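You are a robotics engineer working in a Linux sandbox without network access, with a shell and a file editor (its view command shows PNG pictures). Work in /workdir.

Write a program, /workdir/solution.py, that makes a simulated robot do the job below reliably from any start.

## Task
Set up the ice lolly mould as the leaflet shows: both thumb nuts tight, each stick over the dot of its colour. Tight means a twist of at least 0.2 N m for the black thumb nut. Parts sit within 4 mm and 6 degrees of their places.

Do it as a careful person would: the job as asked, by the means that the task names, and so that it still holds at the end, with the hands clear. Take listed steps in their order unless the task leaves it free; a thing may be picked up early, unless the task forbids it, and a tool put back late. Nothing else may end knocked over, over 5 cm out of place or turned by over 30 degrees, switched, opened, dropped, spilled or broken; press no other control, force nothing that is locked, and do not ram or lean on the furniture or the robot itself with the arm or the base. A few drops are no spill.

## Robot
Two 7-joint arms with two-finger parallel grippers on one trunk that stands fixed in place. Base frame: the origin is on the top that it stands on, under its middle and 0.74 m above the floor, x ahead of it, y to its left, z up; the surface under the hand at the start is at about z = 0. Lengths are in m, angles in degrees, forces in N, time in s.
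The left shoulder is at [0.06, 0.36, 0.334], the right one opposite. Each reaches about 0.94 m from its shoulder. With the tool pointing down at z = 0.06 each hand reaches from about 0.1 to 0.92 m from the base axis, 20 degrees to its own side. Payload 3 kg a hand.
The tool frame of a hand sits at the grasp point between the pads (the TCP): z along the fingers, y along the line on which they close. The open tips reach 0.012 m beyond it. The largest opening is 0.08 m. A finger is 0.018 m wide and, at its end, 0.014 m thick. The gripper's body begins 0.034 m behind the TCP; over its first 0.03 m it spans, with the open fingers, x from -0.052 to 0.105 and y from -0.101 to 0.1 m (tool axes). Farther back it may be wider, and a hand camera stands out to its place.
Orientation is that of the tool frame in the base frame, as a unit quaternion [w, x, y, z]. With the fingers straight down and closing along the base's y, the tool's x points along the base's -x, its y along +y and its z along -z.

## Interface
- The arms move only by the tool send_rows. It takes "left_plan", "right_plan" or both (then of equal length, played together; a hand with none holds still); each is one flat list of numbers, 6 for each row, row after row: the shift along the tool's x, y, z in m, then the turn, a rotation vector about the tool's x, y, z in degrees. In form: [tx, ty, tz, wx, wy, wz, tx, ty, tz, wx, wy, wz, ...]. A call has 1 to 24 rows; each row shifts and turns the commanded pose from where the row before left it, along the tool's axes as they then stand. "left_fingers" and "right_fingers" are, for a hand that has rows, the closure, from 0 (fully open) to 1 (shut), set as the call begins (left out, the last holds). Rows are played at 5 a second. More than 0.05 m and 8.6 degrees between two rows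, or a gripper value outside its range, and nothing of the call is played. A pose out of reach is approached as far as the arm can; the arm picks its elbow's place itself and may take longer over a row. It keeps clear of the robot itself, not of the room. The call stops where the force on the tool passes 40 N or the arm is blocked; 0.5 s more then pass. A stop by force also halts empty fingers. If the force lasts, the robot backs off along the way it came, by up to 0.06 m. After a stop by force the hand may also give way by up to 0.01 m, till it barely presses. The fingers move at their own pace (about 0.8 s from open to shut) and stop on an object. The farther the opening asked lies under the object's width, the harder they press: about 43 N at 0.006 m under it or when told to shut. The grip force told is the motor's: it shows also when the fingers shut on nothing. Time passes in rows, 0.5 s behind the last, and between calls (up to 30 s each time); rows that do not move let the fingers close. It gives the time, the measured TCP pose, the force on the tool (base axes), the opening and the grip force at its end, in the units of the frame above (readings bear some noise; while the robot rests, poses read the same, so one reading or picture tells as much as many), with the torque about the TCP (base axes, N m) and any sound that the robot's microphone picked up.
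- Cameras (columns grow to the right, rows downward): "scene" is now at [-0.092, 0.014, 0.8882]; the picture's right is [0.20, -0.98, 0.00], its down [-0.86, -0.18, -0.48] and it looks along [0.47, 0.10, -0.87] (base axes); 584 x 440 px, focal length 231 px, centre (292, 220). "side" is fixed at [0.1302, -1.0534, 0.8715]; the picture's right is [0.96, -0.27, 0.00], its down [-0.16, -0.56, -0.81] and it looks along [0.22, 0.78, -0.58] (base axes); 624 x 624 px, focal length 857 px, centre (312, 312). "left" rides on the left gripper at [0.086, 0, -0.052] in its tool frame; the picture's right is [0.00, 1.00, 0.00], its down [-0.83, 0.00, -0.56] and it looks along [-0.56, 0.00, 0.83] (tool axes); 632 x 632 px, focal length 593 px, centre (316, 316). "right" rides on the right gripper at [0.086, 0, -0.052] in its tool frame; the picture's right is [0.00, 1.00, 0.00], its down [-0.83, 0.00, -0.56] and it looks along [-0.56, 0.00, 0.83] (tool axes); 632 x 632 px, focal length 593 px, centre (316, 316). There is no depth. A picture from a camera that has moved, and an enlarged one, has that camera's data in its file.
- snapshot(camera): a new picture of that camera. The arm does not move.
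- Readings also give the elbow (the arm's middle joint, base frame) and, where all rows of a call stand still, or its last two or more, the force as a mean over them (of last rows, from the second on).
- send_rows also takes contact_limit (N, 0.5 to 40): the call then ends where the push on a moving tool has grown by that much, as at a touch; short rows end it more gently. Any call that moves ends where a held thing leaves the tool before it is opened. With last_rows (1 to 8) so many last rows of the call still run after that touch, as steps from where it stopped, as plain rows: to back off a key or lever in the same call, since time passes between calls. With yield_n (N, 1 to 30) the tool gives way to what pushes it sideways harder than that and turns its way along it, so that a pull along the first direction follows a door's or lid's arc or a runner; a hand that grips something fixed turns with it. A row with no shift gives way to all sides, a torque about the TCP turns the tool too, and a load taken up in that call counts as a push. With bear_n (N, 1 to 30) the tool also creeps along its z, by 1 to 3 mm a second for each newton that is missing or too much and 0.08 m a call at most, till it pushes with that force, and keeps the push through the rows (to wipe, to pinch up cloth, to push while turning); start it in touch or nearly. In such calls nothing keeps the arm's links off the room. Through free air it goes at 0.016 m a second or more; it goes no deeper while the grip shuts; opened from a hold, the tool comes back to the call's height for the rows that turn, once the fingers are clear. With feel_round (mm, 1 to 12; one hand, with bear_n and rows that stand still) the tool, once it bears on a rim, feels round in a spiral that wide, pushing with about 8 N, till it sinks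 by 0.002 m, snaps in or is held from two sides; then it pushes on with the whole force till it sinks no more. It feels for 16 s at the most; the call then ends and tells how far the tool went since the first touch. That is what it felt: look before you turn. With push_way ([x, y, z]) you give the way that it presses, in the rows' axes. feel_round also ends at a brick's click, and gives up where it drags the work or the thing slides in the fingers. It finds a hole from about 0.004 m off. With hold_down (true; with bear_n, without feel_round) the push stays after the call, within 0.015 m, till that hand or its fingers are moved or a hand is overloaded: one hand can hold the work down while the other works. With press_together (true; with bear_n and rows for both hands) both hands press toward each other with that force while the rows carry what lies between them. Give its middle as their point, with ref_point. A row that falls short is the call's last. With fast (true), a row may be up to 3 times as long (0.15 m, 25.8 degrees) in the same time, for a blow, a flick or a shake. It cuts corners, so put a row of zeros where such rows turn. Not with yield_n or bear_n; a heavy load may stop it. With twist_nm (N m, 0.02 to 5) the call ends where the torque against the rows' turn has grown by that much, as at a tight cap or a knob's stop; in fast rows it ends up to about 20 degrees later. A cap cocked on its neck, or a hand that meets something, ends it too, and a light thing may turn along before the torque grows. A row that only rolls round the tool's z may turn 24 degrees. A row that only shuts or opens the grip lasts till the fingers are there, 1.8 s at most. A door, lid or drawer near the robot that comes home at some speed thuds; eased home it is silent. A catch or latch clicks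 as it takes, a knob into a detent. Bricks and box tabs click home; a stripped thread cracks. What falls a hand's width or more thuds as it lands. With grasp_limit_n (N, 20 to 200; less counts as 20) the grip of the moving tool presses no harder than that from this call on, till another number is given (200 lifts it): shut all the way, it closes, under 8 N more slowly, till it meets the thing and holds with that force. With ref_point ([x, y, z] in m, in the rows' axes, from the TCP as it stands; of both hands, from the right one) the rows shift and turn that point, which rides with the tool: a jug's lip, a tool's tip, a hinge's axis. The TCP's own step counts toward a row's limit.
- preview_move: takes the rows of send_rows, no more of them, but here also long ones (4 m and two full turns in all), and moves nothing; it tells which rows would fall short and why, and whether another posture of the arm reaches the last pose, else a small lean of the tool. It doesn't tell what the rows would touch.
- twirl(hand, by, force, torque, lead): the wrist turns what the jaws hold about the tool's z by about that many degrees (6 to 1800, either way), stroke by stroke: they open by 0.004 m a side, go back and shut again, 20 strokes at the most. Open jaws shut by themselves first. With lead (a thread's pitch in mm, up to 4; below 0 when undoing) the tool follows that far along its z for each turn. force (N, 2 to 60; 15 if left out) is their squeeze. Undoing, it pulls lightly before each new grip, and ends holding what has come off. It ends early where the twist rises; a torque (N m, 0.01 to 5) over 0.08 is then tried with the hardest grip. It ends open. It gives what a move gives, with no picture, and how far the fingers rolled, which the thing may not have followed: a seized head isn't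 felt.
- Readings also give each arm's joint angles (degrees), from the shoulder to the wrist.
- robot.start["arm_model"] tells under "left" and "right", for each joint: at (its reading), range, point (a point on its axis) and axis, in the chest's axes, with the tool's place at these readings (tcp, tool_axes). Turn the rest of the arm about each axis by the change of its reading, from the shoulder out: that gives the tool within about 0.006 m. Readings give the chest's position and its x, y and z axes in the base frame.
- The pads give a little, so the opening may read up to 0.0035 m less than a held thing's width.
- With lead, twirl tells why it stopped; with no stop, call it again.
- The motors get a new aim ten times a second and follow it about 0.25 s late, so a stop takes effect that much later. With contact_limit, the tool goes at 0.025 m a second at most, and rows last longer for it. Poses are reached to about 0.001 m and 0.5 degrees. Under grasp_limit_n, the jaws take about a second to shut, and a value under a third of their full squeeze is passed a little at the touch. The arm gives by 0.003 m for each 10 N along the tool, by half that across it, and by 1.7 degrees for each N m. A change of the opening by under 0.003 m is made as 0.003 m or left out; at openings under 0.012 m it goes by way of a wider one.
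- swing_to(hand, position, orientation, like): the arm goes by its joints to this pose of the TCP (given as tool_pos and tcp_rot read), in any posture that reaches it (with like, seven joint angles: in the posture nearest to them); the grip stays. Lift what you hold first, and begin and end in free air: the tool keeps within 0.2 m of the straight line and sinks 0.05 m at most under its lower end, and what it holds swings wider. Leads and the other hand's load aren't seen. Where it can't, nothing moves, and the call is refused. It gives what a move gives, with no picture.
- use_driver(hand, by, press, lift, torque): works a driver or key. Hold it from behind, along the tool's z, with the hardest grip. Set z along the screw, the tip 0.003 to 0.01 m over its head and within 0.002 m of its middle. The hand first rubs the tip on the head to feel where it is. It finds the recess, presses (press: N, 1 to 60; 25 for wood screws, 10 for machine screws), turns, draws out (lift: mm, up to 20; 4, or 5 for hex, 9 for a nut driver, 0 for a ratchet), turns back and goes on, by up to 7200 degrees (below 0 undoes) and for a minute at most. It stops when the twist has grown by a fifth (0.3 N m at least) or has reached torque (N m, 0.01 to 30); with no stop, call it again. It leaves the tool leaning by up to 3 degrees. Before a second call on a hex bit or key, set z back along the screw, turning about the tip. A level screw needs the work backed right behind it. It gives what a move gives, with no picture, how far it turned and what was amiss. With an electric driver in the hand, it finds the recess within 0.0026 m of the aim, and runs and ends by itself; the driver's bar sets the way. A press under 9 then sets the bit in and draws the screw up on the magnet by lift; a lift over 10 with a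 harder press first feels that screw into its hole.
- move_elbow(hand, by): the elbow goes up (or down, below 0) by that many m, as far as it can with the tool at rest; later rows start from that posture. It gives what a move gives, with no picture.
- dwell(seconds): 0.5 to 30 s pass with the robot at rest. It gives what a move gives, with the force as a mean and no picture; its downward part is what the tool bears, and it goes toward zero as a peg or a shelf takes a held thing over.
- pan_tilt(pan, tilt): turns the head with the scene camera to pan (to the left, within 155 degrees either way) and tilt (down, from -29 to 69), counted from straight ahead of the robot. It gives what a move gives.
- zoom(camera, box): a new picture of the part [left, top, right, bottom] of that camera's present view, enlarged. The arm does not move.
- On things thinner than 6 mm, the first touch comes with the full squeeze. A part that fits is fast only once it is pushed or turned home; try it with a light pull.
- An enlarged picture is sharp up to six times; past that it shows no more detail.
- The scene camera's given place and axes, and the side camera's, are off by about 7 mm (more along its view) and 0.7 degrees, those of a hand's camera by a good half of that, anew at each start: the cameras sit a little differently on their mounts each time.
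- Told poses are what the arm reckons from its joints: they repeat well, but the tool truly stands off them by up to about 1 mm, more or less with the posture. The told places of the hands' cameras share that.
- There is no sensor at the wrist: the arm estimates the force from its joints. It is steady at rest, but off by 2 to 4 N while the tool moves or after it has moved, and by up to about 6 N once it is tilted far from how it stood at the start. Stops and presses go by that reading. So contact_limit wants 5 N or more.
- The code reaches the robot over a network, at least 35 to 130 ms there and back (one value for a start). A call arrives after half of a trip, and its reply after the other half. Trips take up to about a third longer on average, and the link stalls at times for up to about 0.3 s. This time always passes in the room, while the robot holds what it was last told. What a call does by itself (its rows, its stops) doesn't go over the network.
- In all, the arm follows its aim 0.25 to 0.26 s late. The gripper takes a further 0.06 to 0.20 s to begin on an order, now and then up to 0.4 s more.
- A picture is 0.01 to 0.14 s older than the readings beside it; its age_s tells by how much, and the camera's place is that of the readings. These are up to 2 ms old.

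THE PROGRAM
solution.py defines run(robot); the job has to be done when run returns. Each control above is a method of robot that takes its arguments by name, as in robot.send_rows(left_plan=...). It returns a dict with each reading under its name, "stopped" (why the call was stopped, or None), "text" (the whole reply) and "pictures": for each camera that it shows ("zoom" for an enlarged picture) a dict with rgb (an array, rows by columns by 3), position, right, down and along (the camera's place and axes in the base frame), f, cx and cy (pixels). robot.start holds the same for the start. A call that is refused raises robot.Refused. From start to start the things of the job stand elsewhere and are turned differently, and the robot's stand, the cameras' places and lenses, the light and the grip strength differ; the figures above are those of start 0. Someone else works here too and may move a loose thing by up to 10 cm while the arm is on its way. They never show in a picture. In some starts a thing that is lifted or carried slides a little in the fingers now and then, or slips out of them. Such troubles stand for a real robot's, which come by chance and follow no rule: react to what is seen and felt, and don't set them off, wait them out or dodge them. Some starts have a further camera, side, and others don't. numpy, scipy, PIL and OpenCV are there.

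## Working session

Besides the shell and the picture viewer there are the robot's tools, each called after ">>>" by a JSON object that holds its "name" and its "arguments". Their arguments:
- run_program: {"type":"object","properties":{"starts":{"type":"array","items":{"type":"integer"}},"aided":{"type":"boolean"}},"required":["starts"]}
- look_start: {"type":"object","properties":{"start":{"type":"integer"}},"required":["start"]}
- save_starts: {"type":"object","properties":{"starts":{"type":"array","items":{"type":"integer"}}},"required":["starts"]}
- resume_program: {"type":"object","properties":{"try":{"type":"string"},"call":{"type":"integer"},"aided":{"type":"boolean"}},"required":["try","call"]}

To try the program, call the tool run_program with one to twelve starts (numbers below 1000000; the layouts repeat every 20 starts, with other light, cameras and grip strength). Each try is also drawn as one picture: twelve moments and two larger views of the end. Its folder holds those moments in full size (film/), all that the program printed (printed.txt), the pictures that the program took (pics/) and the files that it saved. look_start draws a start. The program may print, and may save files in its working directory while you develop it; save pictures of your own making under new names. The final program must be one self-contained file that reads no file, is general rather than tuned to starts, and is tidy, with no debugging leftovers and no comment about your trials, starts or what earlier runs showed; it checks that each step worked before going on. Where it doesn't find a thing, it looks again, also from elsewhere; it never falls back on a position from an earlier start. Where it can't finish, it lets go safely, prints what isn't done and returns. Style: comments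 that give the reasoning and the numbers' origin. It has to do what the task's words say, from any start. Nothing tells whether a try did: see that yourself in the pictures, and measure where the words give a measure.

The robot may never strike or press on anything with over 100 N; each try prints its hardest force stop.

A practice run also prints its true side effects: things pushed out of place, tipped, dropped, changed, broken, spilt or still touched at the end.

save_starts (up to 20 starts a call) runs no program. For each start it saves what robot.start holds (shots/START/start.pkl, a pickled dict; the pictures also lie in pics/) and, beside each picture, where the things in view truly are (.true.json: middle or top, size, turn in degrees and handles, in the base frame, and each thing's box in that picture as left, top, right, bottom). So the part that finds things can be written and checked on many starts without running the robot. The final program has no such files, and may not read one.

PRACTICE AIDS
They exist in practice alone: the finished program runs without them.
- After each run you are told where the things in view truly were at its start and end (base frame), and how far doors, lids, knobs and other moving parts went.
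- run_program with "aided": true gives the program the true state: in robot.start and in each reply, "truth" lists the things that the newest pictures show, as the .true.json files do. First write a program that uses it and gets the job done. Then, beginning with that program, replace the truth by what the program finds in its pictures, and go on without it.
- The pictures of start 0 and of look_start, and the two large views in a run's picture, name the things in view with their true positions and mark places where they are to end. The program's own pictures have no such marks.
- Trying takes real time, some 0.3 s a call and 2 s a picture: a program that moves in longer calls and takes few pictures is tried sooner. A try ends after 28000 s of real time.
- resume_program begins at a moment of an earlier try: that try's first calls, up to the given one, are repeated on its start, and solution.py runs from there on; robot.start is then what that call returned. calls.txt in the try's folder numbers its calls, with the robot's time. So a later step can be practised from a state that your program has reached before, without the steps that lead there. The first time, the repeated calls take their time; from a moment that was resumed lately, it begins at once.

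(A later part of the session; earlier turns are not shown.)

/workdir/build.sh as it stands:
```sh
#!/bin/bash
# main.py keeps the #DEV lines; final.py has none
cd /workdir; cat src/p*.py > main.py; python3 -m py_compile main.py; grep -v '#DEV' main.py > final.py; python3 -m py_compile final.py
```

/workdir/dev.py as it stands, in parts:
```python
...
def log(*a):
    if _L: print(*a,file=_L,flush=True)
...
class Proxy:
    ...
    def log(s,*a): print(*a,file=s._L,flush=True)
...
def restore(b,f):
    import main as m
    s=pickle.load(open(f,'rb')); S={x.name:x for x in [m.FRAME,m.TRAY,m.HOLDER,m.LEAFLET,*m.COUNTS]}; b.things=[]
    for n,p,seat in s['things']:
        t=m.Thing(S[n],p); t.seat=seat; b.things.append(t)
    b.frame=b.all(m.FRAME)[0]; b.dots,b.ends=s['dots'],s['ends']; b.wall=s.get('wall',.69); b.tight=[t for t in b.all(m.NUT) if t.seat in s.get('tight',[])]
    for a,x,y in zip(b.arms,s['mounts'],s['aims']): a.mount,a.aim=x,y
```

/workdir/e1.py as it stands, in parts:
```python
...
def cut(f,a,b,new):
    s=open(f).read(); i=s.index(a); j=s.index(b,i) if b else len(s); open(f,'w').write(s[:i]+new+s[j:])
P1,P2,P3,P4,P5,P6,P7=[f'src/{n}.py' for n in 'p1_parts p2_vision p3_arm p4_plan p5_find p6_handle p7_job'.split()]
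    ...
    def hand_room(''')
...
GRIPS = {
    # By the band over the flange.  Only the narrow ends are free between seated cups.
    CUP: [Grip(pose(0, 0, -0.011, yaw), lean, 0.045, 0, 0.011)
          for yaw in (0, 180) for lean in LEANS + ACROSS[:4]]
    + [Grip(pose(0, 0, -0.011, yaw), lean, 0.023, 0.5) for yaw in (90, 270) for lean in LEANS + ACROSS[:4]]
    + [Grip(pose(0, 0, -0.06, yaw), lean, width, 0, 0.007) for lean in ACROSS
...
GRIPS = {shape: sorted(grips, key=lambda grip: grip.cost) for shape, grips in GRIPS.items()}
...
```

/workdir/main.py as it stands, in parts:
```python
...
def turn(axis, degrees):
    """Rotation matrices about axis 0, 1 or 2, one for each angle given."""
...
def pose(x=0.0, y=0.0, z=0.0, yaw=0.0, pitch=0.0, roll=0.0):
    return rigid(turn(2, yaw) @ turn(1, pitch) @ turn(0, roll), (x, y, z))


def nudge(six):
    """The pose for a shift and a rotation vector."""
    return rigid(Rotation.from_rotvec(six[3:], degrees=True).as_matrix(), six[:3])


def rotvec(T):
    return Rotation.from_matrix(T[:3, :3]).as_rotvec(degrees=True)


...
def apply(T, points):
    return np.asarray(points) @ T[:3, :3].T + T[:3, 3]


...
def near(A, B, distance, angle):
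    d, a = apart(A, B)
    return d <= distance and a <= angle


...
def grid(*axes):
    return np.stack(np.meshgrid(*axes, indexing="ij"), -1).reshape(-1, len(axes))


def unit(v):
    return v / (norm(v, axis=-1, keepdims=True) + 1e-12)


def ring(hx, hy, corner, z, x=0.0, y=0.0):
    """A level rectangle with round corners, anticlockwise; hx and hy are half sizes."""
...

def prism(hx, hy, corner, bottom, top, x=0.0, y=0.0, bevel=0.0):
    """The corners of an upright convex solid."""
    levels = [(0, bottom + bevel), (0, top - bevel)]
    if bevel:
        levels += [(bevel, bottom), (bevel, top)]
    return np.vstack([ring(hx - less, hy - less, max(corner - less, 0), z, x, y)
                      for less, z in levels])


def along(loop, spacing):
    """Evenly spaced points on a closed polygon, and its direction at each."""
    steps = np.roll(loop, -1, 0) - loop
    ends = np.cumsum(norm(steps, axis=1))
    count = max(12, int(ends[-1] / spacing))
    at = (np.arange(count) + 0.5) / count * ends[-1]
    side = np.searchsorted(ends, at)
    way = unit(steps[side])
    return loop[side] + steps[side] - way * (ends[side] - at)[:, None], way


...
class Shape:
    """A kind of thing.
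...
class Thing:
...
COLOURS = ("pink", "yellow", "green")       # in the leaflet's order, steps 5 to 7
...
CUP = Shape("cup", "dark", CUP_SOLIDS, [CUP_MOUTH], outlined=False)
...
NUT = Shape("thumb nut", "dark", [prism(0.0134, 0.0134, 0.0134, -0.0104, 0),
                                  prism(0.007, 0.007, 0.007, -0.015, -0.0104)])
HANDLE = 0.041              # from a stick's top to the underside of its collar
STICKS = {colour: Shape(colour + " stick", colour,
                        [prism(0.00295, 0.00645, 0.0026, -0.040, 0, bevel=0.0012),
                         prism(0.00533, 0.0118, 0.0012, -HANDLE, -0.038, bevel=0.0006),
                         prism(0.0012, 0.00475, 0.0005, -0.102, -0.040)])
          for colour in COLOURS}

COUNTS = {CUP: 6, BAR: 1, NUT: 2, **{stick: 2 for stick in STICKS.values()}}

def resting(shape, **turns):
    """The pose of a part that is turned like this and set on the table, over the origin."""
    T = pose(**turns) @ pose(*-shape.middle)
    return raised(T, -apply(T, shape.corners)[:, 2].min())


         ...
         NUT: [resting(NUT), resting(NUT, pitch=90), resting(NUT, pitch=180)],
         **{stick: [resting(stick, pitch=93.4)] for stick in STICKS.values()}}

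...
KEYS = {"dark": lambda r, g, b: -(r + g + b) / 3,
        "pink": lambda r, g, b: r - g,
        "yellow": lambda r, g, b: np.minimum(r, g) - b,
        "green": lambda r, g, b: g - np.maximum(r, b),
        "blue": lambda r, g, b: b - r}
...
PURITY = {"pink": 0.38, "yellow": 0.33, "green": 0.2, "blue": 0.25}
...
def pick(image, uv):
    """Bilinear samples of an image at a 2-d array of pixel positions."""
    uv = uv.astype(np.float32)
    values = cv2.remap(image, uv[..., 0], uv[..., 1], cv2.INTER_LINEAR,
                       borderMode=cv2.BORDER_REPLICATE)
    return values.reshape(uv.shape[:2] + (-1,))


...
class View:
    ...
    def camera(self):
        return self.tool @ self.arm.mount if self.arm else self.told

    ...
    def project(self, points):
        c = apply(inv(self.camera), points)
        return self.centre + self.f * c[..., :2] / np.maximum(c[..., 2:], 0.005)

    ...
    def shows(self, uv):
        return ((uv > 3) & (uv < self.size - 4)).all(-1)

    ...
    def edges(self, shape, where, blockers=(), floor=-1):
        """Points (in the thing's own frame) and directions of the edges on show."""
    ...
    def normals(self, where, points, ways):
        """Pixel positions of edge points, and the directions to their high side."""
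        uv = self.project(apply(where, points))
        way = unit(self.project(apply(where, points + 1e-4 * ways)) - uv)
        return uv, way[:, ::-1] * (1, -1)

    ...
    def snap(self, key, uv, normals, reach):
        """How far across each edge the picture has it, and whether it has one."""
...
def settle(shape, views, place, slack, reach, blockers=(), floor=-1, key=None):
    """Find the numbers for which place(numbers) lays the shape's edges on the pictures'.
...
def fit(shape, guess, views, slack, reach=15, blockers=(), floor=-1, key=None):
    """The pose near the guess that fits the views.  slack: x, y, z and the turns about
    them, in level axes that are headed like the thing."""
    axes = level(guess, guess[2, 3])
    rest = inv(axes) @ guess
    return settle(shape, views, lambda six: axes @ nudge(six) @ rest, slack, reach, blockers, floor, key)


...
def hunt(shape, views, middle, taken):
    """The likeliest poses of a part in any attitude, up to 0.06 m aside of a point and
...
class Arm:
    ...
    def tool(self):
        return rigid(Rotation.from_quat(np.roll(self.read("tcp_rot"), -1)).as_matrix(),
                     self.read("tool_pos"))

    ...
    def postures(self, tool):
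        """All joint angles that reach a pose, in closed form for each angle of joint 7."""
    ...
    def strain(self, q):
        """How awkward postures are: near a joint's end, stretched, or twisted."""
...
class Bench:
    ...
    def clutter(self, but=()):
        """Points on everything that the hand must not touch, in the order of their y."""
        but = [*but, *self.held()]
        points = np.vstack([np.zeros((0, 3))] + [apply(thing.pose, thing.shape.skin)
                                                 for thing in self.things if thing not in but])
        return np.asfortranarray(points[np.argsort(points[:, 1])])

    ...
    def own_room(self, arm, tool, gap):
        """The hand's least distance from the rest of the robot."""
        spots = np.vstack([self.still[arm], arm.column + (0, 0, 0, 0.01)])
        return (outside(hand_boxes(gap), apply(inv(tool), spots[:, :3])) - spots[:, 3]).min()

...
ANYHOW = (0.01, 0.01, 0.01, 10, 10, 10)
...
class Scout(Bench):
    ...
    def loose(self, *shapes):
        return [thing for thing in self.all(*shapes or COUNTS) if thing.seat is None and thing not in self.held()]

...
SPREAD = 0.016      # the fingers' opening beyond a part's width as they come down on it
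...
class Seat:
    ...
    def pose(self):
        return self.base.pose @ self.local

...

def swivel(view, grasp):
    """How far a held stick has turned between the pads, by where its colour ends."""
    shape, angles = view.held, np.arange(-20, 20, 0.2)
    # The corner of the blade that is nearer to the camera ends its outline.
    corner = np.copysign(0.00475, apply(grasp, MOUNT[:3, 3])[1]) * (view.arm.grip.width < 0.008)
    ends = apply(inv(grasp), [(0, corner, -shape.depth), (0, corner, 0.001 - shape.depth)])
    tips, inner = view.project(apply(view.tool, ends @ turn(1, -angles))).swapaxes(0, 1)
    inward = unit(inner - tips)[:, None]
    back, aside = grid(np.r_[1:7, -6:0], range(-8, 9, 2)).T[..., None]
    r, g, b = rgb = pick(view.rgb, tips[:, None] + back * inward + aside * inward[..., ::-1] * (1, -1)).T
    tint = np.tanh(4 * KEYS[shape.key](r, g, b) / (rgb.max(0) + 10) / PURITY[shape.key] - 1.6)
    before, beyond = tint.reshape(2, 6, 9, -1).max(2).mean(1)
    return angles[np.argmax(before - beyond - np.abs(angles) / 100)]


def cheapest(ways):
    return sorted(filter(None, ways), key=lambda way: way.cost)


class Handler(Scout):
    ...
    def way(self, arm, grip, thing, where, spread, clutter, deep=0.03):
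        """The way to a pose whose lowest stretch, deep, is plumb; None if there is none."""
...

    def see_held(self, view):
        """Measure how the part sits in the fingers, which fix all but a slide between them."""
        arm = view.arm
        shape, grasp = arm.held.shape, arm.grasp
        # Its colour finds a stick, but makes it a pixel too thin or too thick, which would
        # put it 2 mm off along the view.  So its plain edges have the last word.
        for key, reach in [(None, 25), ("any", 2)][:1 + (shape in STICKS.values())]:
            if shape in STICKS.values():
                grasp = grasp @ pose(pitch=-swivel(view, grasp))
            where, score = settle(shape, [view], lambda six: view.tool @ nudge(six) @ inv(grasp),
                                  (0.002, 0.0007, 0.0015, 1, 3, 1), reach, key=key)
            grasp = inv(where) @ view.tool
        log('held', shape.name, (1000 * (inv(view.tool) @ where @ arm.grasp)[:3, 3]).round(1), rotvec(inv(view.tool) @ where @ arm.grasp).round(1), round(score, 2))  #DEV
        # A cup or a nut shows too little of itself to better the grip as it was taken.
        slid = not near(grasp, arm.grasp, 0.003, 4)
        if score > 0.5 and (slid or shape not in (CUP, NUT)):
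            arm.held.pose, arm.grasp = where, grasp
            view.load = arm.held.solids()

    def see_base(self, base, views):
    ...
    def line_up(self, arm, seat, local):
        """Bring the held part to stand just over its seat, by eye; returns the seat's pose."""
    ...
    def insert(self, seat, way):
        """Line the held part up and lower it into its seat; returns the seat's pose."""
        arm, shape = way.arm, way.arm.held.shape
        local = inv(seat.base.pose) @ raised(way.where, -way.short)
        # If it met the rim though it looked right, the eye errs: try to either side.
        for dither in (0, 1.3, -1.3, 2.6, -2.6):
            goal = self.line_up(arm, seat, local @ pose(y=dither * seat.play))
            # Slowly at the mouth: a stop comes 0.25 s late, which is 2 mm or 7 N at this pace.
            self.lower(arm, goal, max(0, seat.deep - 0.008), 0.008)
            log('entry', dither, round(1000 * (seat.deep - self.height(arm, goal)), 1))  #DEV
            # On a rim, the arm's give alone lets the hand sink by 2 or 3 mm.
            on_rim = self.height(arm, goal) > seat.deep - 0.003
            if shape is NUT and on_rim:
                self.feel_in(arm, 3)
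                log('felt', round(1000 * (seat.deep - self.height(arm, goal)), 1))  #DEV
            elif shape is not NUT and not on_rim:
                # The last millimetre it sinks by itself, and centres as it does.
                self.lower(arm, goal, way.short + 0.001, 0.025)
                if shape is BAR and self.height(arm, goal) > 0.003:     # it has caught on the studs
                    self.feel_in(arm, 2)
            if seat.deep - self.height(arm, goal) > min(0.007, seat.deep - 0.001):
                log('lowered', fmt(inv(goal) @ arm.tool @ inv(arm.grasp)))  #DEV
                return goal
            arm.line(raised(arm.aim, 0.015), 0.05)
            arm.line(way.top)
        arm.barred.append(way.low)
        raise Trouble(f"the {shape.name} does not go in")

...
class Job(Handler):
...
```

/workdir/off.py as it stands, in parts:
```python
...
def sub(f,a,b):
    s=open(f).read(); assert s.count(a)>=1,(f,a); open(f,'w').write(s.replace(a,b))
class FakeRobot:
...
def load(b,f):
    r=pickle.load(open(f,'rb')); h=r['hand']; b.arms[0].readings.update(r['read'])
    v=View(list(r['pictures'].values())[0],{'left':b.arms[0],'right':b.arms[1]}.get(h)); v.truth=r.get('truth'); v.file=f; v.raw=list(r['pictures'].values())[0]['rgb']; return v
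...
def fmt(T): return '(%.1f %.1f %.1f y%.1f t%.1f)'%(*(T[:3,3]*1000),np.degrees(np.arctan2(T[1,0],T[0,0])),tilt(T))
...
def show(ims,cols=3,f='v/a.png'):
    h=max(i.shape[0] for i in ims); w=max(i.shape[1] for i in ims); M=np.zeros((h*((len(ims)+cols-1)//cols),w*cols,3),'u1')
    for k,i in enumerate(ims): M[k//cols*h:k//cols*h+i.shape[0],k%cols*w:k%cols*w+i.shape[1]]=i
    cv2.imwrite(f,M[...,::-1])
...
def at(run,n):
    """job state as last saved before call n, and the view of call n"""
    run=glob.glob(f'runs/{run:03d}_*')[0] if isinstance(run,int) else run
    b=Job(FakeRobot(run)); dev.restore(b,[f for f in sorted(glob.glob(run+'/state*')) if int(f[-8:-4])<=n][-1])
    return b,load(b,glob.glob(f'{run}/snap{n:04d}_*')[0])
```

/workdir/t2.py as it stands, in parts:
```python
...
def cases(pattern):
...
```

View /workdir/runs/020_start31/film.png

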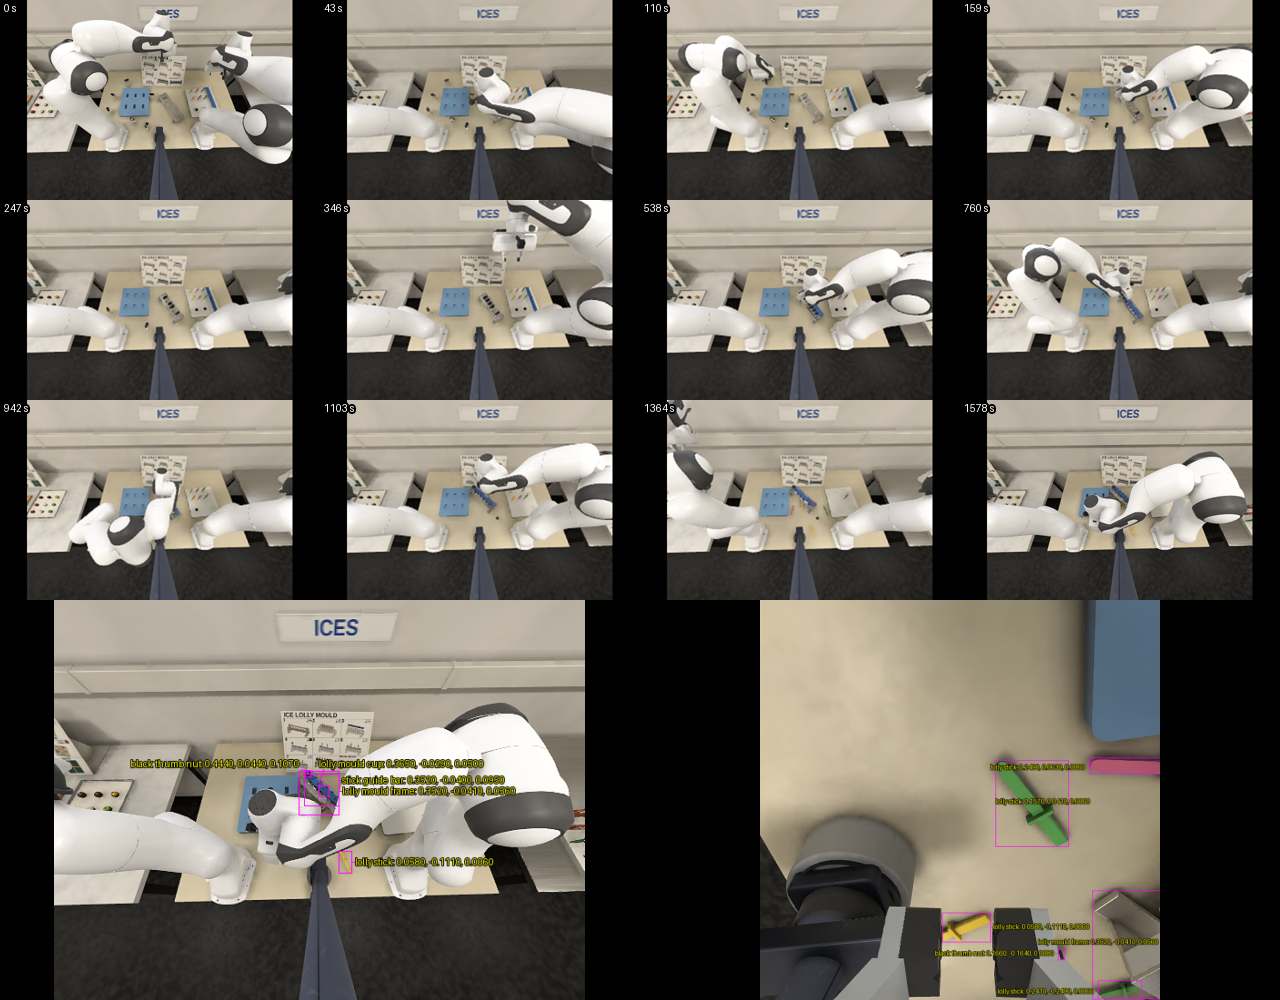

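```bash
cd /workdir && export OMP_NUM_THREADS=1 && cat > t1.py <<'EOF'
from off import *
ims=[]
run='runs/020_start31'
b=Job(FakeRobot(run)); dev.restore(b,'runs/019_start31/state0985.pkl')
c=np.array([.157,.041,.006])
for f in sorted(glob.glob(run+'/snap*')):
    r=pickle.load(open(f,'rb')); v=load(b,f)
    if 'zoom' in r['pictures']: continue
    d=norm(v.camera[:3,3]-c); uv=v.project(c)
    if v.shows(uv):
        print(d,f)
        r=int(0.065/d*v.f); im=cv2.getRectSubPix(v.raw,(2*r,2*r),tuple(uv.tolist())); ims.append(cv2.resize(im,(360,360),interpolation=cv2.INTER_CUBIC))
show(ims[:8],4)
EOF
python3 t1.py
```

```text
0.2698690992922226 runs/020_start31/snap0003_tip.pkl
0.2510097481667744 runs/020_start31/snap0007_tip.pkl
0.2737031742582494 runs/020_start31/snap0033_tip.pkl
0.2689619062477034 runs/020_start31/snap0037_tip.pkl
0.2754946887197133 runs/020_start31/snap0041_tip.pkl
0.3058833918112292 runs/020_start31/snap0046_tip.pkl
```

View /workdir/v/a.png

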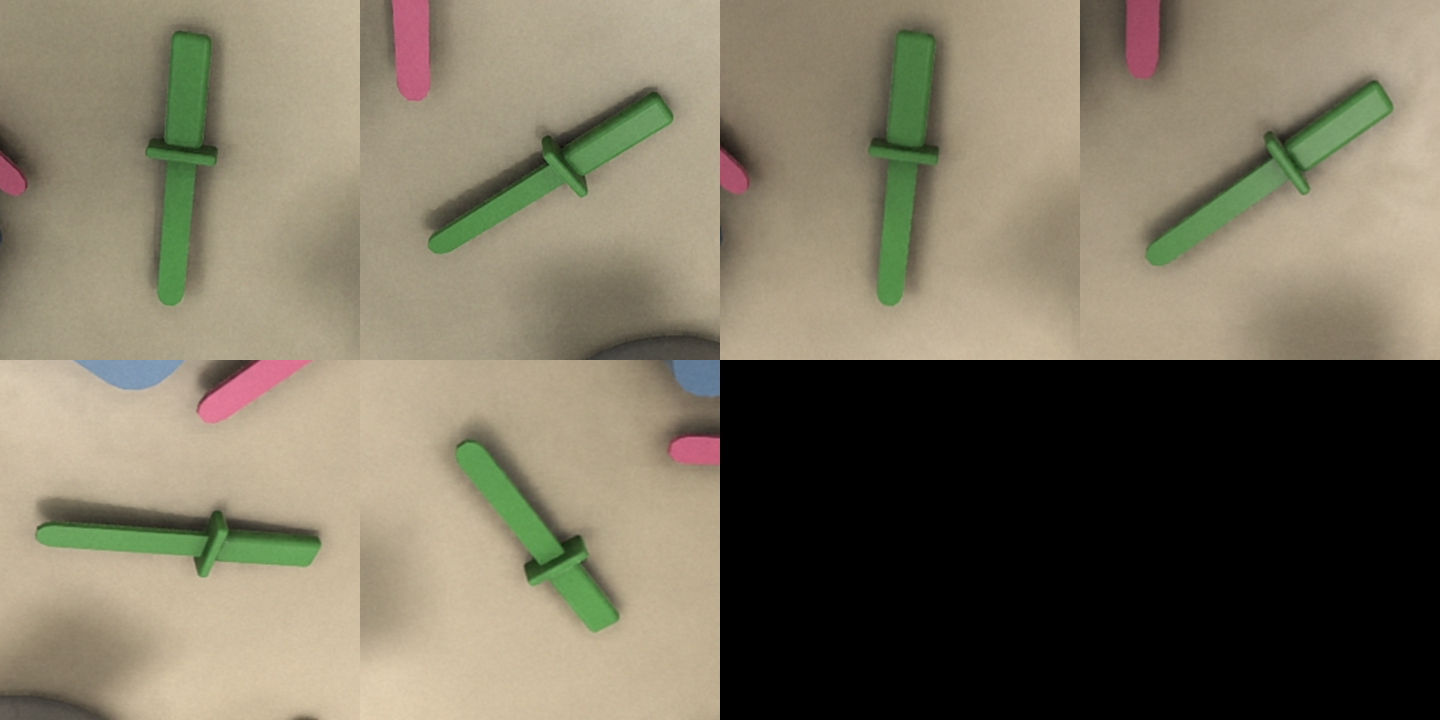

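```bash
cd /workdir && export OMP_NUM_THREADS=1 && cat > e2.py <<'EOF'
from e1 import *
sub(P1,'''                         prism(0.0012, 0.00475, 0.0005, -0.102, -0.040)])
''','''                         BLADE])
''')
sub(P1,'''STICKS = {colour''','''BLADE = np.vstack([ring(0.0012, half, 0.0004, z) for half, z in      # its end is rounded
                   ((0.00475, -0.040), (0.00475, -0.096), (0.004, -0.0995), (0.002, -0.102))])
STICKS = {colour''')
EOF
python3 e2.py && ./build.sh && cat > t1.py <<'EOF'
from off import *
ims=[]
run='runs/020_start31'
b=Job(FakeRobot(run)); dev.restore(b,'runs/019_start31/state0985.pkl')
c=np.array([.157,.041,.006]); sh=STICKS['green']
V=[load(b,f'{run}/snap{n:04d}_tip.pkl') for n in (33,37,41,46)]
t=time.time(); G=hunt(sh,V[:3],np.array([.157,.041,.02]),[]); print(time.time()-t)
T,s=max((fit(sh,fit(sh,g,V,ANYHOW,8)[0],V,ANYHOW,4) for g in G[:8]),key=lambda e:e[1]); print(fmt(T),s)
T,s=fit(sh,T,V,ANYHOW,2,key='any'); print(fmt(T),s,apply(T,sh.middle))
for v in V[:2]+V[3:]:
    ys,zs=np.arange(-.014,.014,.0001),np.arange(-.106,.004,.0001)
    side=np.sign(apply(inv(T),v.camera[:3,3])[0])*.0012
    P=grid([side],ys,zs).reshape(len(ys),len(zs),3)
    im=cv2.remap(v.raw,*v.project(apply(T,P)).astype('f4').transpose(2,0,1),cv2.INTER_CUBIC)
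    for p in sh.corners: cv2.circle(im,(int(round((p[2]+.106)*1e4)),int(round((p[1]+.014)*1e4))),1,(255,0,0),-1)
    ims.append(im)
show(ims,1)
EOF
python3 t1.py
```

```text
2.612403631210327
(179.9 -3.9 3.6 y-113.9 t93.8) 0.9053398058252428
(180.0 -4.1 3.5 y-21.9 t93.8) 0.9951338199513382 [0.156 0.041 0.007]
```

View /workdir/v/a.png

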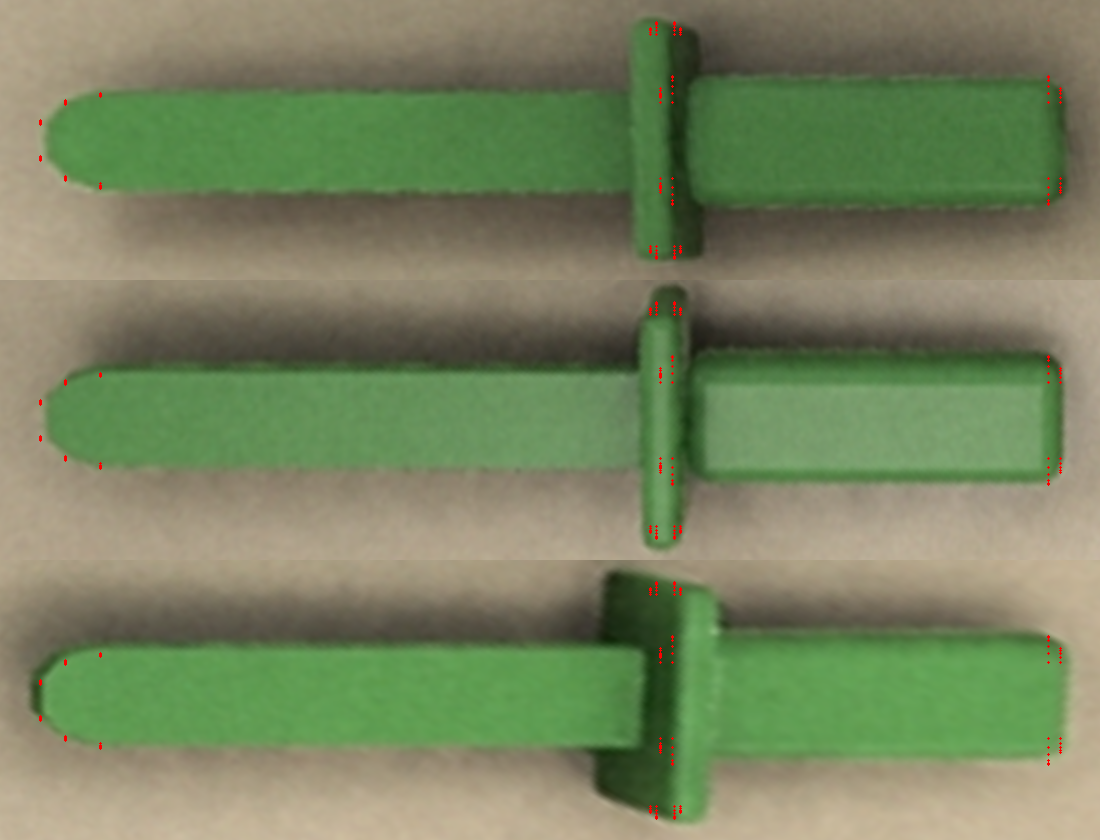

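```bash
cd /workdir && export OMP_NUM_THREADS=1 && cat > e2.py <<'EOF'
from e1 import *
cut(P1,'HANDLE = 0.041','COUNTS =','''HANDLE = 0.042              # from a stick's top to the underside of its collar
BLADE = np.vstack([ring(0.0012, half, 0.0003, z) for half, z in      # its end is rounded
                   ((0.0049, -0.040), (0.0049, -0.096), (0.0039, -0.0995), (0.0016, -0.102))])
STICKS = {colour: Shape(colour + " stick", colour,
                        [prism(0.003, 0.0065, 0.002, -0.040, 0, bevel=0.0012),
                         prism(0.0055, 0.012, 0.0015, -HANDLE, -0.038, bevel=0.001), BLADE])
          for colour in COLOURS}

''')
cut(P6,'def swivel(','def cheapest','''def swivel(view, grasp):
    """How far a held stick has turned between the pads, by where its colour ends."""
    shape, angles = view.held, np.arange(-20, 20, 0.2)
    uv = view.project(apply(view.tool, apply(inv(grasp), BLADE) @ turn(1, -angles)))
    end = uv[:, BLADE[:, 2] == -shape.depth].mean(1, keepdims=True)
    onward = unit(end - uv.mean(1, keepdims=True))
    # Seen edge on, the blade's outline goes on past the middle of its end.
    end = end + onward * ((uv - end) * onward).sum(2).max(1)[:, None, None]
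    ahead, aside = grid(np.r_[-6:0, 1:7], range(-18, 19, 2)).T[..., None]
    r, g, b = rgb = pick(view.rgb, end + ahead * onward + aside * onward[..., ::-1] * (1, -1)).T
    tint = (KEYS[shape.key](r, g, b) / (rgb.max(0) + 30) / PURITY[shape.key]).clip(0, 1.5).reshape(2, 6, 19, -1)
    # The blade is a narrow strip, whereas table and bar also tint what lies beside it.
    before, beyond = (tint[:, :, 6:13].max(2) - tint[:, :, [0, -1]].min(2)).mean(1)
    return angles[np.argmax(before - beyond - np.abs(angles) / 100)]


''')
EOF
python3 e2.py && ./build.sh && cat > t1.py <<'EOF'
from t2 import *
for run,n,b,v,first,ent in cases('runs/019_*'):
    a=v.arm; shape=v.held; g0=a.grasp; view=v
    sw=swivel(v,g0); out=[]
    for stages in ([(None,25),('any',2)],[('any',4)],[(None,25)]):
        grasp=g0
        for key,reach in stages:
            grasp = grasp @ pose(pitch=-swivel(view, grasp))
            where, score = settle(shape, [view], lambda six: view.tool @ nudge(six) @ inv(grasp),(0.002, 0.0007, 0.0015, 1, 3, 1), reach, key=key)
            grasp = inv(where) @ view.tool
        d=inv(grasp)@g0; tip=apply(g0@inv(grasp),(0,0,-.102))-(0,0,-.102)
        out.append(f'{(1000*d[:3,3]).round(1)} {rotvec(d)[1]:.1f} tip{(1000*tip).round(1)} {score:.2f}')
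    print(run,shape.key[0],a.grip.lean,round(sw,1),ent[0],' | '.join(out[:2]))
EOF
python3 t1.py
```

```text
21 p 10 0.4 T [-0.9  0.2  0.5] 0.6 tip[-0.  -0.2 -0.7] 1.00 | [-0.8  0.2  0.4] 0.6 tip[-0.  -0.3 -0.5] 1.00
21 p 30 0.4 T [-1.5  0.2  0.2] 1.1 tip[-0.  -0.7 -0.9] 0.96 | [-1.2  0.2 -0.1] 1.1 tip[-0.1 -0.8 -0.5] 0.98
21 y 10 0.2 T [-1.6  0.3  1.1] 0.6 tip[ 0.   0.3 -1.3] 1.00 | [-1.4  0.3  0.9] 0.6 tip[ 0.   0.3 -1.1] 1.00
21 y 25 1.4 T [-0.6  0.3  1.4] 1.0 tip[-0.1 -1.7 -1.5] 0.96 | [-0.3  0.3  1.1] 1.0 tip[-0.1 -1.8 -1.1] 1.00
21 g 20 0.6 T [-0.1  0.2  0.5] 0.6 tip[-0.1 -1.  -0.5] 1.00 | [0.3 0.2 0. ] 0.6 tip[-0.1 -1.3  0.1] 1.00
21 g 25 0.4 T [-1.8  0.3 -0.2] 1.3 tip[-0.1 -0.6 -0.6] 1.00 | [-1.1  0.2 -0.9] 1.3 tip[-0.1 -0.8  0.3] 1.00
25 p 0 -0.6 T [-2.7 -0.4  0.4] 1.0 tip[ 0.3  1.  -0.4] 1.00 | [-2.2 -0.4 -0.1] 0.8 tip[0.3 0.8 0.1] 0.99
25 p 0 -0.6 T [-2.  -0.4  0.4] 0.6 tip[ 0.2  0.9 -0.4] 1.00 | [-1.8 -0.4  0.3] 0.5 tip[ 0.2  1.  -0.2] 1.00
25 y 0 -0.2 T [-2.3 -0.4  1.3] 0.9 tip[ 0.3  0.8 -1.3] 1.00 | [-2.  -0.3  1. ] 0.7 tip[ 0.3  0.8 -1. ] 1.00
25 y 0 -0.4 T [-2.3 -0.4  0.8] 1.0 tip[ 0.4  0.8 -0.8] 1.00 | [-2.1 -0.4  0.6] 0.8 tip[ 0.4  0.8 -0.6] 1.00
25 g 0 -0.6 F [ 0.1 -0.4  0.6] -0.6 tip[ 0.4  0.9 -0.6] 0.91 | [-0.4 -0.4 -0.6] 0.2 tip[0.4 0.1 0.7] 1.00
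25 g -10 0.8 F [-1.8 -0.4  0.9] 1.9 tip[-0.4  1.2 -0.5] 0.99 | [-1.6 -0.4  0.7] 1.7 tip[-0.4  1.2 -0.4] 1.00
25 g -10 1.0 F [-1.8 -0.4  1. ] 2.1 tip[-0.4  1.5 -0.6] 0.99 | [-1.1 -0.4  0.1] 1.8 tip[-0.4  1.9  0.1] 0.99
25 g -10 1.2 F [-1.7 -0.4  1. ] 2.3 tip[-0.4  1.9 -0.6] 0.98 | [-1.4 -0.4  0.6] 2.1 tip[-0.4  2.  -0.3] 1.00
25 g -10 2.0 F [-1.4 -0.3  0.5] 2.9 tip[-0.4  3.5 -0.1] 0.97 | [-0.8 -0.3  0.2] 2.0 tip[-0.4  2.4 -0. ] 1.00
26 p 0 -0.2 T [-2.9 -0.1  2. ] 1.1 tip[ 0.   1.2 -2. ] 0.99 | [-1.1 -0.3  0.1] 0.5 tip[ 0.   0.2 -0.1] 0.99
26 p 0 -0.4 T [-0.9 -0.1  1. ] -0.0 tip[ 0.1  0.9 -1. ] 1.00 | [-0.5 -0.1  0.6] -0.1 tip[ 0.1  0.7 -0.6] 1.00
26 y 0 -0.0 T [-2.1 -0.1  1.4] 0.9 tip[-0.   0.7 -1.4] 0.99 | [-1.8 -0.1  1.1] 0.7 tip[-0.   0.6 -1.1] 1.00
26 y 0 -0.2 T [-2.2 -0.1  0.7] 0.9 tip[-0.   0.6 -0.7] 1.00 | [-1.9 -0.1  0.5] 0.8 tip[-0.   0.6 -0.5] 1.00
26 g 0 -0.2 T [-2.3 -0.2  1.3] 0.7 tip[ 0.1  1.1 -1.3] 0.99 | [-1.7 -0.2  0.8] 0.5 tip[ 0.1  0.9 -0.8] 0.99
26 g 10 -0.4 T [-1.2 -0.1 -0.3] 0.6 tip[0.1 0.2 0.1] 1.00 | [-0.8 -0.1 -0.7] 0.5 tip[ 0.1 -0.   0.5] 1.00
27 p 0 -0.4 T [-2.1 -0.3  0.5] 0.9 tip[ 0.1  0.6 -0.5] 1.00 | [-1.6 -0.3  0.1] 0.7 tip[ 0.1  0.4 -0. ] 1.00
27 p 0 -0.4 T [-3.  -0.   2.3] 0.7 tip[ 0.1  1.8 -2.3] 0.99 | [-2.1  0.   1.5] 0.5 tip[ 0.1  1.4 -1.4] 1.00
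27 y 0 -0.0 T [-1.9 -0.3  1.5] 0.8 tip[-0.   0.6 -1.4] 1.00 | [-1.5 -0.3  1.2] 0.7 tip[-0.   0.4 -1.1] 1.00
27 y 0 -0.2 F [-1.8 -0.3  0.1] 1.1 tip[ 0.1  0.  -0.1] 1.00 | [-1.6 -0.3 -0.1] 1.0 tip[ 0.1 -0.1  0.2] 1.00
27 g 0 -0.0 F [-1.9  0.1  0.4] 1.1 tip[ 0.   0.  -0.4] 1.00 | [-1.5  0.1 -0. ] 1.0 tip[ 0.  -0.1  0. ] 1.00
27 g 0 -0.6 T [-2.2  0.   0.6] 0.8 tip[ 0.   0.9 -0.6] 1.00 | [-1.6  0.1  0. ] 0.6 tip[ 0.   0.7 -0. ] 1.00
27 g 0 -0.8 T [-1.  -0.2  0. ] -0.0 tip[ 0.1  1.  -0. ] 1.00 | [-0.6 -0.3 -0.3] -0.2 tip[0.1 0.9 0.3] 1.00
31 p 0 -0.0 T [-2.2 -0.1  0.6] 1.2 tip[ 0.   0.3 -0.6] 1.00 | [-1.5 -0.1  0.2] 0.8 tip[ 0.   0.2 -0.2] 1.00
31 p 10 -0.0 T [-2.5 -1.1  1.7] 0.9 tip[-0.8 -0.7 -2.1] 0.97 | [-1.6 -1.1  0.9] 0.6 tip[-0.8 -0.4 -1.1] 0.97
31 y 0 0.4 T [-2.2 -1.   1.6] 1.3 tip[ 0.8  0.  -1.5] 1.00 | [-1.8 -1.   1.2] 1.2 tip[ 0.8 -0.1 -1.2] 1.00
31 y 0 -0.0 T [-2.3 -0.1  1.5] 1.1 tip[ 0.   0.5 -1.4] 1.00 | [-2.  -0.1  1.3] 1.0 tip[ 0.   0.4 -1.2] 1.00
31 g 0 -0.6 T [ 1.9 -0.1  0.2] -1.7 tip[ 0.1  0.9 -0.1] 0.88 | [-0.1 -0.1 -0.7] -0.1 tip[0.1 0.3 0.7] 1.00
31 g 20 0.2 F [-1.2 -0.2 -0. ] 0.9 tip[ 0.1 -0.5 -0.4] 1.00 | [-0.9 -0.2 -0.2] 0.9 tip[ 0.1 -0.5 -0.1] 1.00
31 g 20 0.2 F [-1.2 -0.2 -0.1] 1.0 tip[ 0.1 -0.5 -0.3] 1.00 | [-0.8 -0.2 -0.4] 0.9 tip[ 0.1 -0.6  0.1] 1.00
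31 g 20 0.2 F [-1.3 -0.2 -0. ] 1.0 tip[ 0.1 -0.5 -0.4] 0.98 | [-0.9 -0.2 -0.4] 0.9 tip[ 0.1 -0.6  0.1] 1.00
```

```bash
cd /workdir && export OMP_NUM_THREADS=1 && cat > t1.py <<'EOF'
from t2 import *
from scipy.optimize import least_squares
C=[]
for run,n,b,v,first,ent in cases('runs/019_*'):
    if first: v.g0=v.arm.grasp; v.g1=v.g0@pose(pitch=-swivel(v,v.g0)); C.append(v)
run='runs/020_start31'
b=Job(FakeRobot(run)); dev.restore(b,'runs/019_start31/state0985.pkl')
V=[load(b,f'{run}/snap{n:04d}_tip.pkl') for n in (33,37,41,46)]
sh=STICKS['green'];G=hunt(sh,V[:3],np.array([.157,.041,.02]),[])
T,s=max((fit(sh,fit(sh,g,V,ANYHOW,8)[0],V,ANYHOW,4) for g in G[:8]),key=lambda e:e[1])
def mk(p):
    p=np.array(p)/1000
    def rb(hx,hy,r,lo,hi): return np.vstack([ring(hx-l*r,hy-l*r,r-l*r,z) for l,z in((0,lo+r),(0,hi-r),(.3,lo+.3*r),(.3,hi-.3*r),(1,lo),(1,hi))])
    B=np.vstack([ring(p[0], half, 0.0002, z) for half, z in ((p[1], -0.040), (p[1], -0.096), (p[2], -0.0995), (0.0016, -0.102))])
    return Shape('s','any',[rb(p[3],p[4],p[5],-.040,0),rb(p[6],p[7],p[8],-p[9],-p[10]),B])
p=np.array([1.2,4.9,3.9,3,6.5,2,5.5,12,1.5,42,38.])
def ev(p):
    s=mk(p); D=[];R=[]
    for v in C+V:
        if v in V: w,_=fit(s,T,[v],(.002,.002,.0005,2,2,2),3)
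        else:
            v.held=s; w,_=settle(s,[v],lambda six:v.tool@nudge(six)@inv(v.g1),(.0007,.0007,.0003,1,3,1),4); d=inv(v.tool)@w@v.g0; D.append([*1000*d[:3,3],rotvec(d)[1]])
        uv,nn=v.normals(w,*v.edges(s,w)); a,ok=v.snap('any',uv,nn,3); R.append(np.mean(np.minimum(a[ok]**2,1.5)))
    return np.mean(R[:-4])+np.mean(R[-4:]),np.mean(D,0),np.std(D,0)
best=ev(p); print(best)
for step in (.2,.1):
  for i in range(len(p)):
    for sg in (1,-1):
        moved=False
        while True:
            q=p.copy(); q[i]+=sg*step*(.5 if i==0 else 1); e=ev(q)
            if e[0]<best[0]-1e-3: p,best,moved=q,e,True
            else: break
        if moved: break
  print(p,best,flush=True)
EOF
time python3 t1.py
```

```text
(np.float64(0.33877913490162537), array([-0.639, -0.172, -0.089,  0.431]), array([0.487, 0.31 , 0.148, 0.456]))
[ 1.2  4.9  4.1  2.8  6.3  1.8  5.5 12.   1.5 42.  38. ] (np.float64(0.32339652242124345), array([-0.635, -0.162, -0.092,  0.315]), array([0.485, 0.287, 0.151, 0.528]))
[ 1.25  4.9   4.1   2.9   6.3   1.9   5.5  12.    1.5  42.   38.  ] (np.float64(0.3130225313104291), array([-0.592, -0.161, -0.065,  0.268]), array([0.475, 0.304, 0.139, 0.465]))
real	0m35.537s
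user	0m32.823s
sys	0m0.294s
```

```bash
cd /workdir && export OMP_NUM_THREADS=1 && cat > e2.py <<'EOF'
from e1 import *
cut(P1,'def prism(','def along','''def prism(hx, hy, corner, bottom, top, x=0.0, y=0.0, rounded=False):
    """The corners of an upright convex solid; if rounded, its level edges are round too."""
    levels = corner * np.array([(0, 1), (0.3, 0.3), (1, 0)] if rounded else [(0, 0)])
    return np.vstack([ring(hx - less, hy - less, corner - less, z, x, y)
                      for less, inset in levels for z in (bottom + inset, top - inset)])


''')
cut(P1,'BLADE = np','COUNTS =','''BLADE = np.vstack([ring(0.00125, half, 0.0002, z) for half, z in     # its end is rounded
                   ((0.0049, -0.040), (0.0049, -0.096), (0.0041, -0.0995), (0.0016, -0.102))])
STICKS = {colour: Shape(colour + " stick", colour,
                        [prism(0.0029, 0.0064, 0.0019, -0.040, 0, rounded=True),
                         prism(0.0055, 0.012, 0.0015, -HANDLE, -0.038, rounded=True), BLADE])
          for colour in COLOURS}

''')
sub(P1,'[resting(stick, pitch=93.4)]','[resting(stick, pitch=94), resting(stick, roll=98.5)]')
cut(P6,'    def see_held(','        log(\'held\'','''    def see_held(self, view):
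        """Measure how the part sits in the fingers, which fix all but a slide between them."""
        arm, shape = view.arm, view.held

        def measured(grasp, slide, reach, key=None):
            if shape in STICKS.values():
                grasp = grasp @ pose(pitch=-swivel(view, grasp))
            where, score = settle(shape, [view], lambda six: view.tool @ nudge(six) @ inv(grasp),
                                  (slide, 0.0007, slide, 1, 3, 1), reach, key=key)
            return inv(where) @ view.tool, score

        grasp, score = measured(arm.grasp, 0.002, 25)
        if shape in STICKS.values():
            # Its colour finds a stick, but makes it a pixel too thin or too thick, which puts
            # it 2 mm off along the view.  So its plain edges decide whether it has slid.
            slid, still = measured(grasp, 0.002, 3, "any"), measured(arm.grasp, 0.0007, 4, "any")
            grasp, score = slid if slid[1] > still[1] + 0.04 else still
        where = view.tool @ inv(grasp)
''')
sub(P6,'''        slid = not near(grasp, arm.grasp, 0.003, 4)
        if score > 0.5 and (slid or shape not in (CUP, NUT)):''','''        if score > 0.5 and (shape not in (CUP, NUT) or not near(grasp, arm.grasp, 0.003, 4)):''')
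sub(P6,'''        # If it met the rim though it looked right, the eye errs: try to either side.
        for dither in (0, 1.3, -1.3, 2.6, -2.6):
            goal = self.line_up(arm, seat, local @ pose(y=dither * seat.play))
''','''        # If it met the rim though it looked right, the eye errs, and most likely along the
        # pads, where it has to judge depth.  So try to all sides, but farther that way.
        for dither in ((0, 0), (1.3, 0.7), (-1.3, -0.7), (2.6, -0.7), (-2.6, 0.7)):
            goal = self.line_up(arm, seat, local @ pose(*seat.play * way.grip.at[:3, :2] @ dither))
''')
EOF
python3 e2.py && ./build.sh && python3 t2.py && cat > t3.py <<'EOF'
from off import *
run='runs/017_start17'
b,_=at(run,180); dev._L=sys.stdout
T=np.array([[ 0.31 , -0.351,  0.884,  0.206],[-0.04 ,  0.924,  0.38 ,  0.485],[-0.95 , -0.153,  0.273,  0.031 ],[0,0,0,1]]); T[:3,:3]=Rotation.from_matrix(T[:3,:3]).as_matrix()
b.things=[t for t in b.things if t not in b.loose(CUP)]
print([t.shape.name+fmt(t.pose) for t in b.things if t.seat is None], b.wall)
c=Thing(CUP,T); b.things.append(c); cl=b.clutter(but=[c])
for g in GRIPS[CUP]:
    tool=T@g.tool
    if tool[2,2]<-.3 and b.hand_room(tool,g.width+SPREAD,cl)>-.003:
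        print(fmt(g.at),g.lean,'room %.4f'%b.hand_room(tool,g.width+SPREAD,cl),[('%.3f'%b.own_room(a,tool,g.width+SPREAD),'%.1f'%a.strain(a.postures(tool)).min(initial=np.inf),'%.1f'%b.reach(a,[tool],g.width+SPREAD,cl)[0],(w:=b.way(a,g,c,T,SPREAD,cl)) and round(w.cost)) for a in b.arms[:1]])
EOF
python3 t3.py
```

```text
['leaflet(511.0 184.0 0.0 y0.0 t0.0)', 'frame(309.6 218.6 0.0 y0.3 t0.0)', 'cup holder(359.7 564.4 21.3 y90.1 t0.0)', 'tray(279.7 -72.8 21.0 y-67.3 t0.0)', 'guide bar(314.6 -156.0 37.9 y22.8 t0.0)', 'thumb nut(200.9 -106.6 35.0 y-0.2 t0.0)', 'thumb nut(170.2 -32.6 35.0 y-2.3 t0.0)', 'pink stick(285.9 -36.6 107.0 y-66.0 t0.9)', 'pink stick(360.7 -6.7 107.0 y-66.3 t3.1)', 'yellow stick(263.3 18.7 107.0 y-66.4 t0.9)', 'yellow stick(337.6 48.4 107.0 y-66.0 t3.4)', 'green stick(308.8 -90.1 107.0 y-67.8 t0.5)', 'green stick(382.4 -61.7 107.0 y-67.1 t0.4)'] 0.69
(0.0 0.0 -11.0 y0.0 t0.0) -25 room -0.0012 [('0.071', '0.0', 'inf', None)]
(0.0 0.0 -11.0 y0.0 t0.0) -30 room 0.0046 [('0.062', '0.1', '0.1', 2)]
(0.0 0.0 -11.0 y0.0 t0.0) -40 room 0.0047 [('0.044', '1.2', '1.2', 4)]
(0.0 0.0 -11.0 y0.0 t0.0) -45 room 0.0051 [('0.036', '1.9', '1.9', 5)]
(0.0 0.0 -11.0 y0.0 t0.0) -50 room 0.0058 [('0.029', '2.6', '2.9', 7)]
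(0.0 0.0 -11.0 y180.0 t0.0) 50 room 0.0023 [('0.082', '2.6', '2.6', 6)]
(0.0 0.0 -11.0 y0.0 t0.0) -60 room 0.0065 [('0.015', 'inf', 'inf', None)]
(0.0 0.0 -11.0 y180.0 t0.0) 60 room 0.0065 [('0.072', 'inf', 'inf', None)]
(0.0 0.0 -11.0 y0.0 t0.0) -70 room 0.0065 [('0.003', 'inf', 'inf', None)]
(0.0 0.0 -11.0 y180.0 t0.0) 70 room 0.0065 [('0.062', 'inf', 'inf', None)]
(0.0 0.0 -60.0 y180.0 t0.0) 70 room 0.0059 [('0.014', 'inf', 'inf', None)]
(0.0 0.0 -60.0 y0.0 t0.0) -70 room 0.0059 [('-0.028', 'inf', 'inf', None)]
(0.0 0.0 -11.0 y0.0 t0.0) -90 room 0.0011 [('-0.017', '4.2', 'inf', None)]
(0.0 0.0 -11.0 y180.0 t0.0) 90 room 0.0011 [('0.011', '4.2', '6.3', None)]
(0.0 0.0 -60.0 y180.0 t0.0) 90 room 0.0013 [('-0.037', 'inf', 'inf', None)]
(0.0 0.0 -60.0 y0.0 t0.0) -90 room 0.0013 [('-0.038', 'inf', 'inf', None)]
(0.0 0.0 -60.0 y180.0 t0.0) 110 room 0.0013 [('-0.079', 'inf', 'inf', None)]
(0.0 0.0 -60.0 y180.0 t0.0) 130 room -0.0012 [('-0.079', 'inf', 'inf', None)]
```

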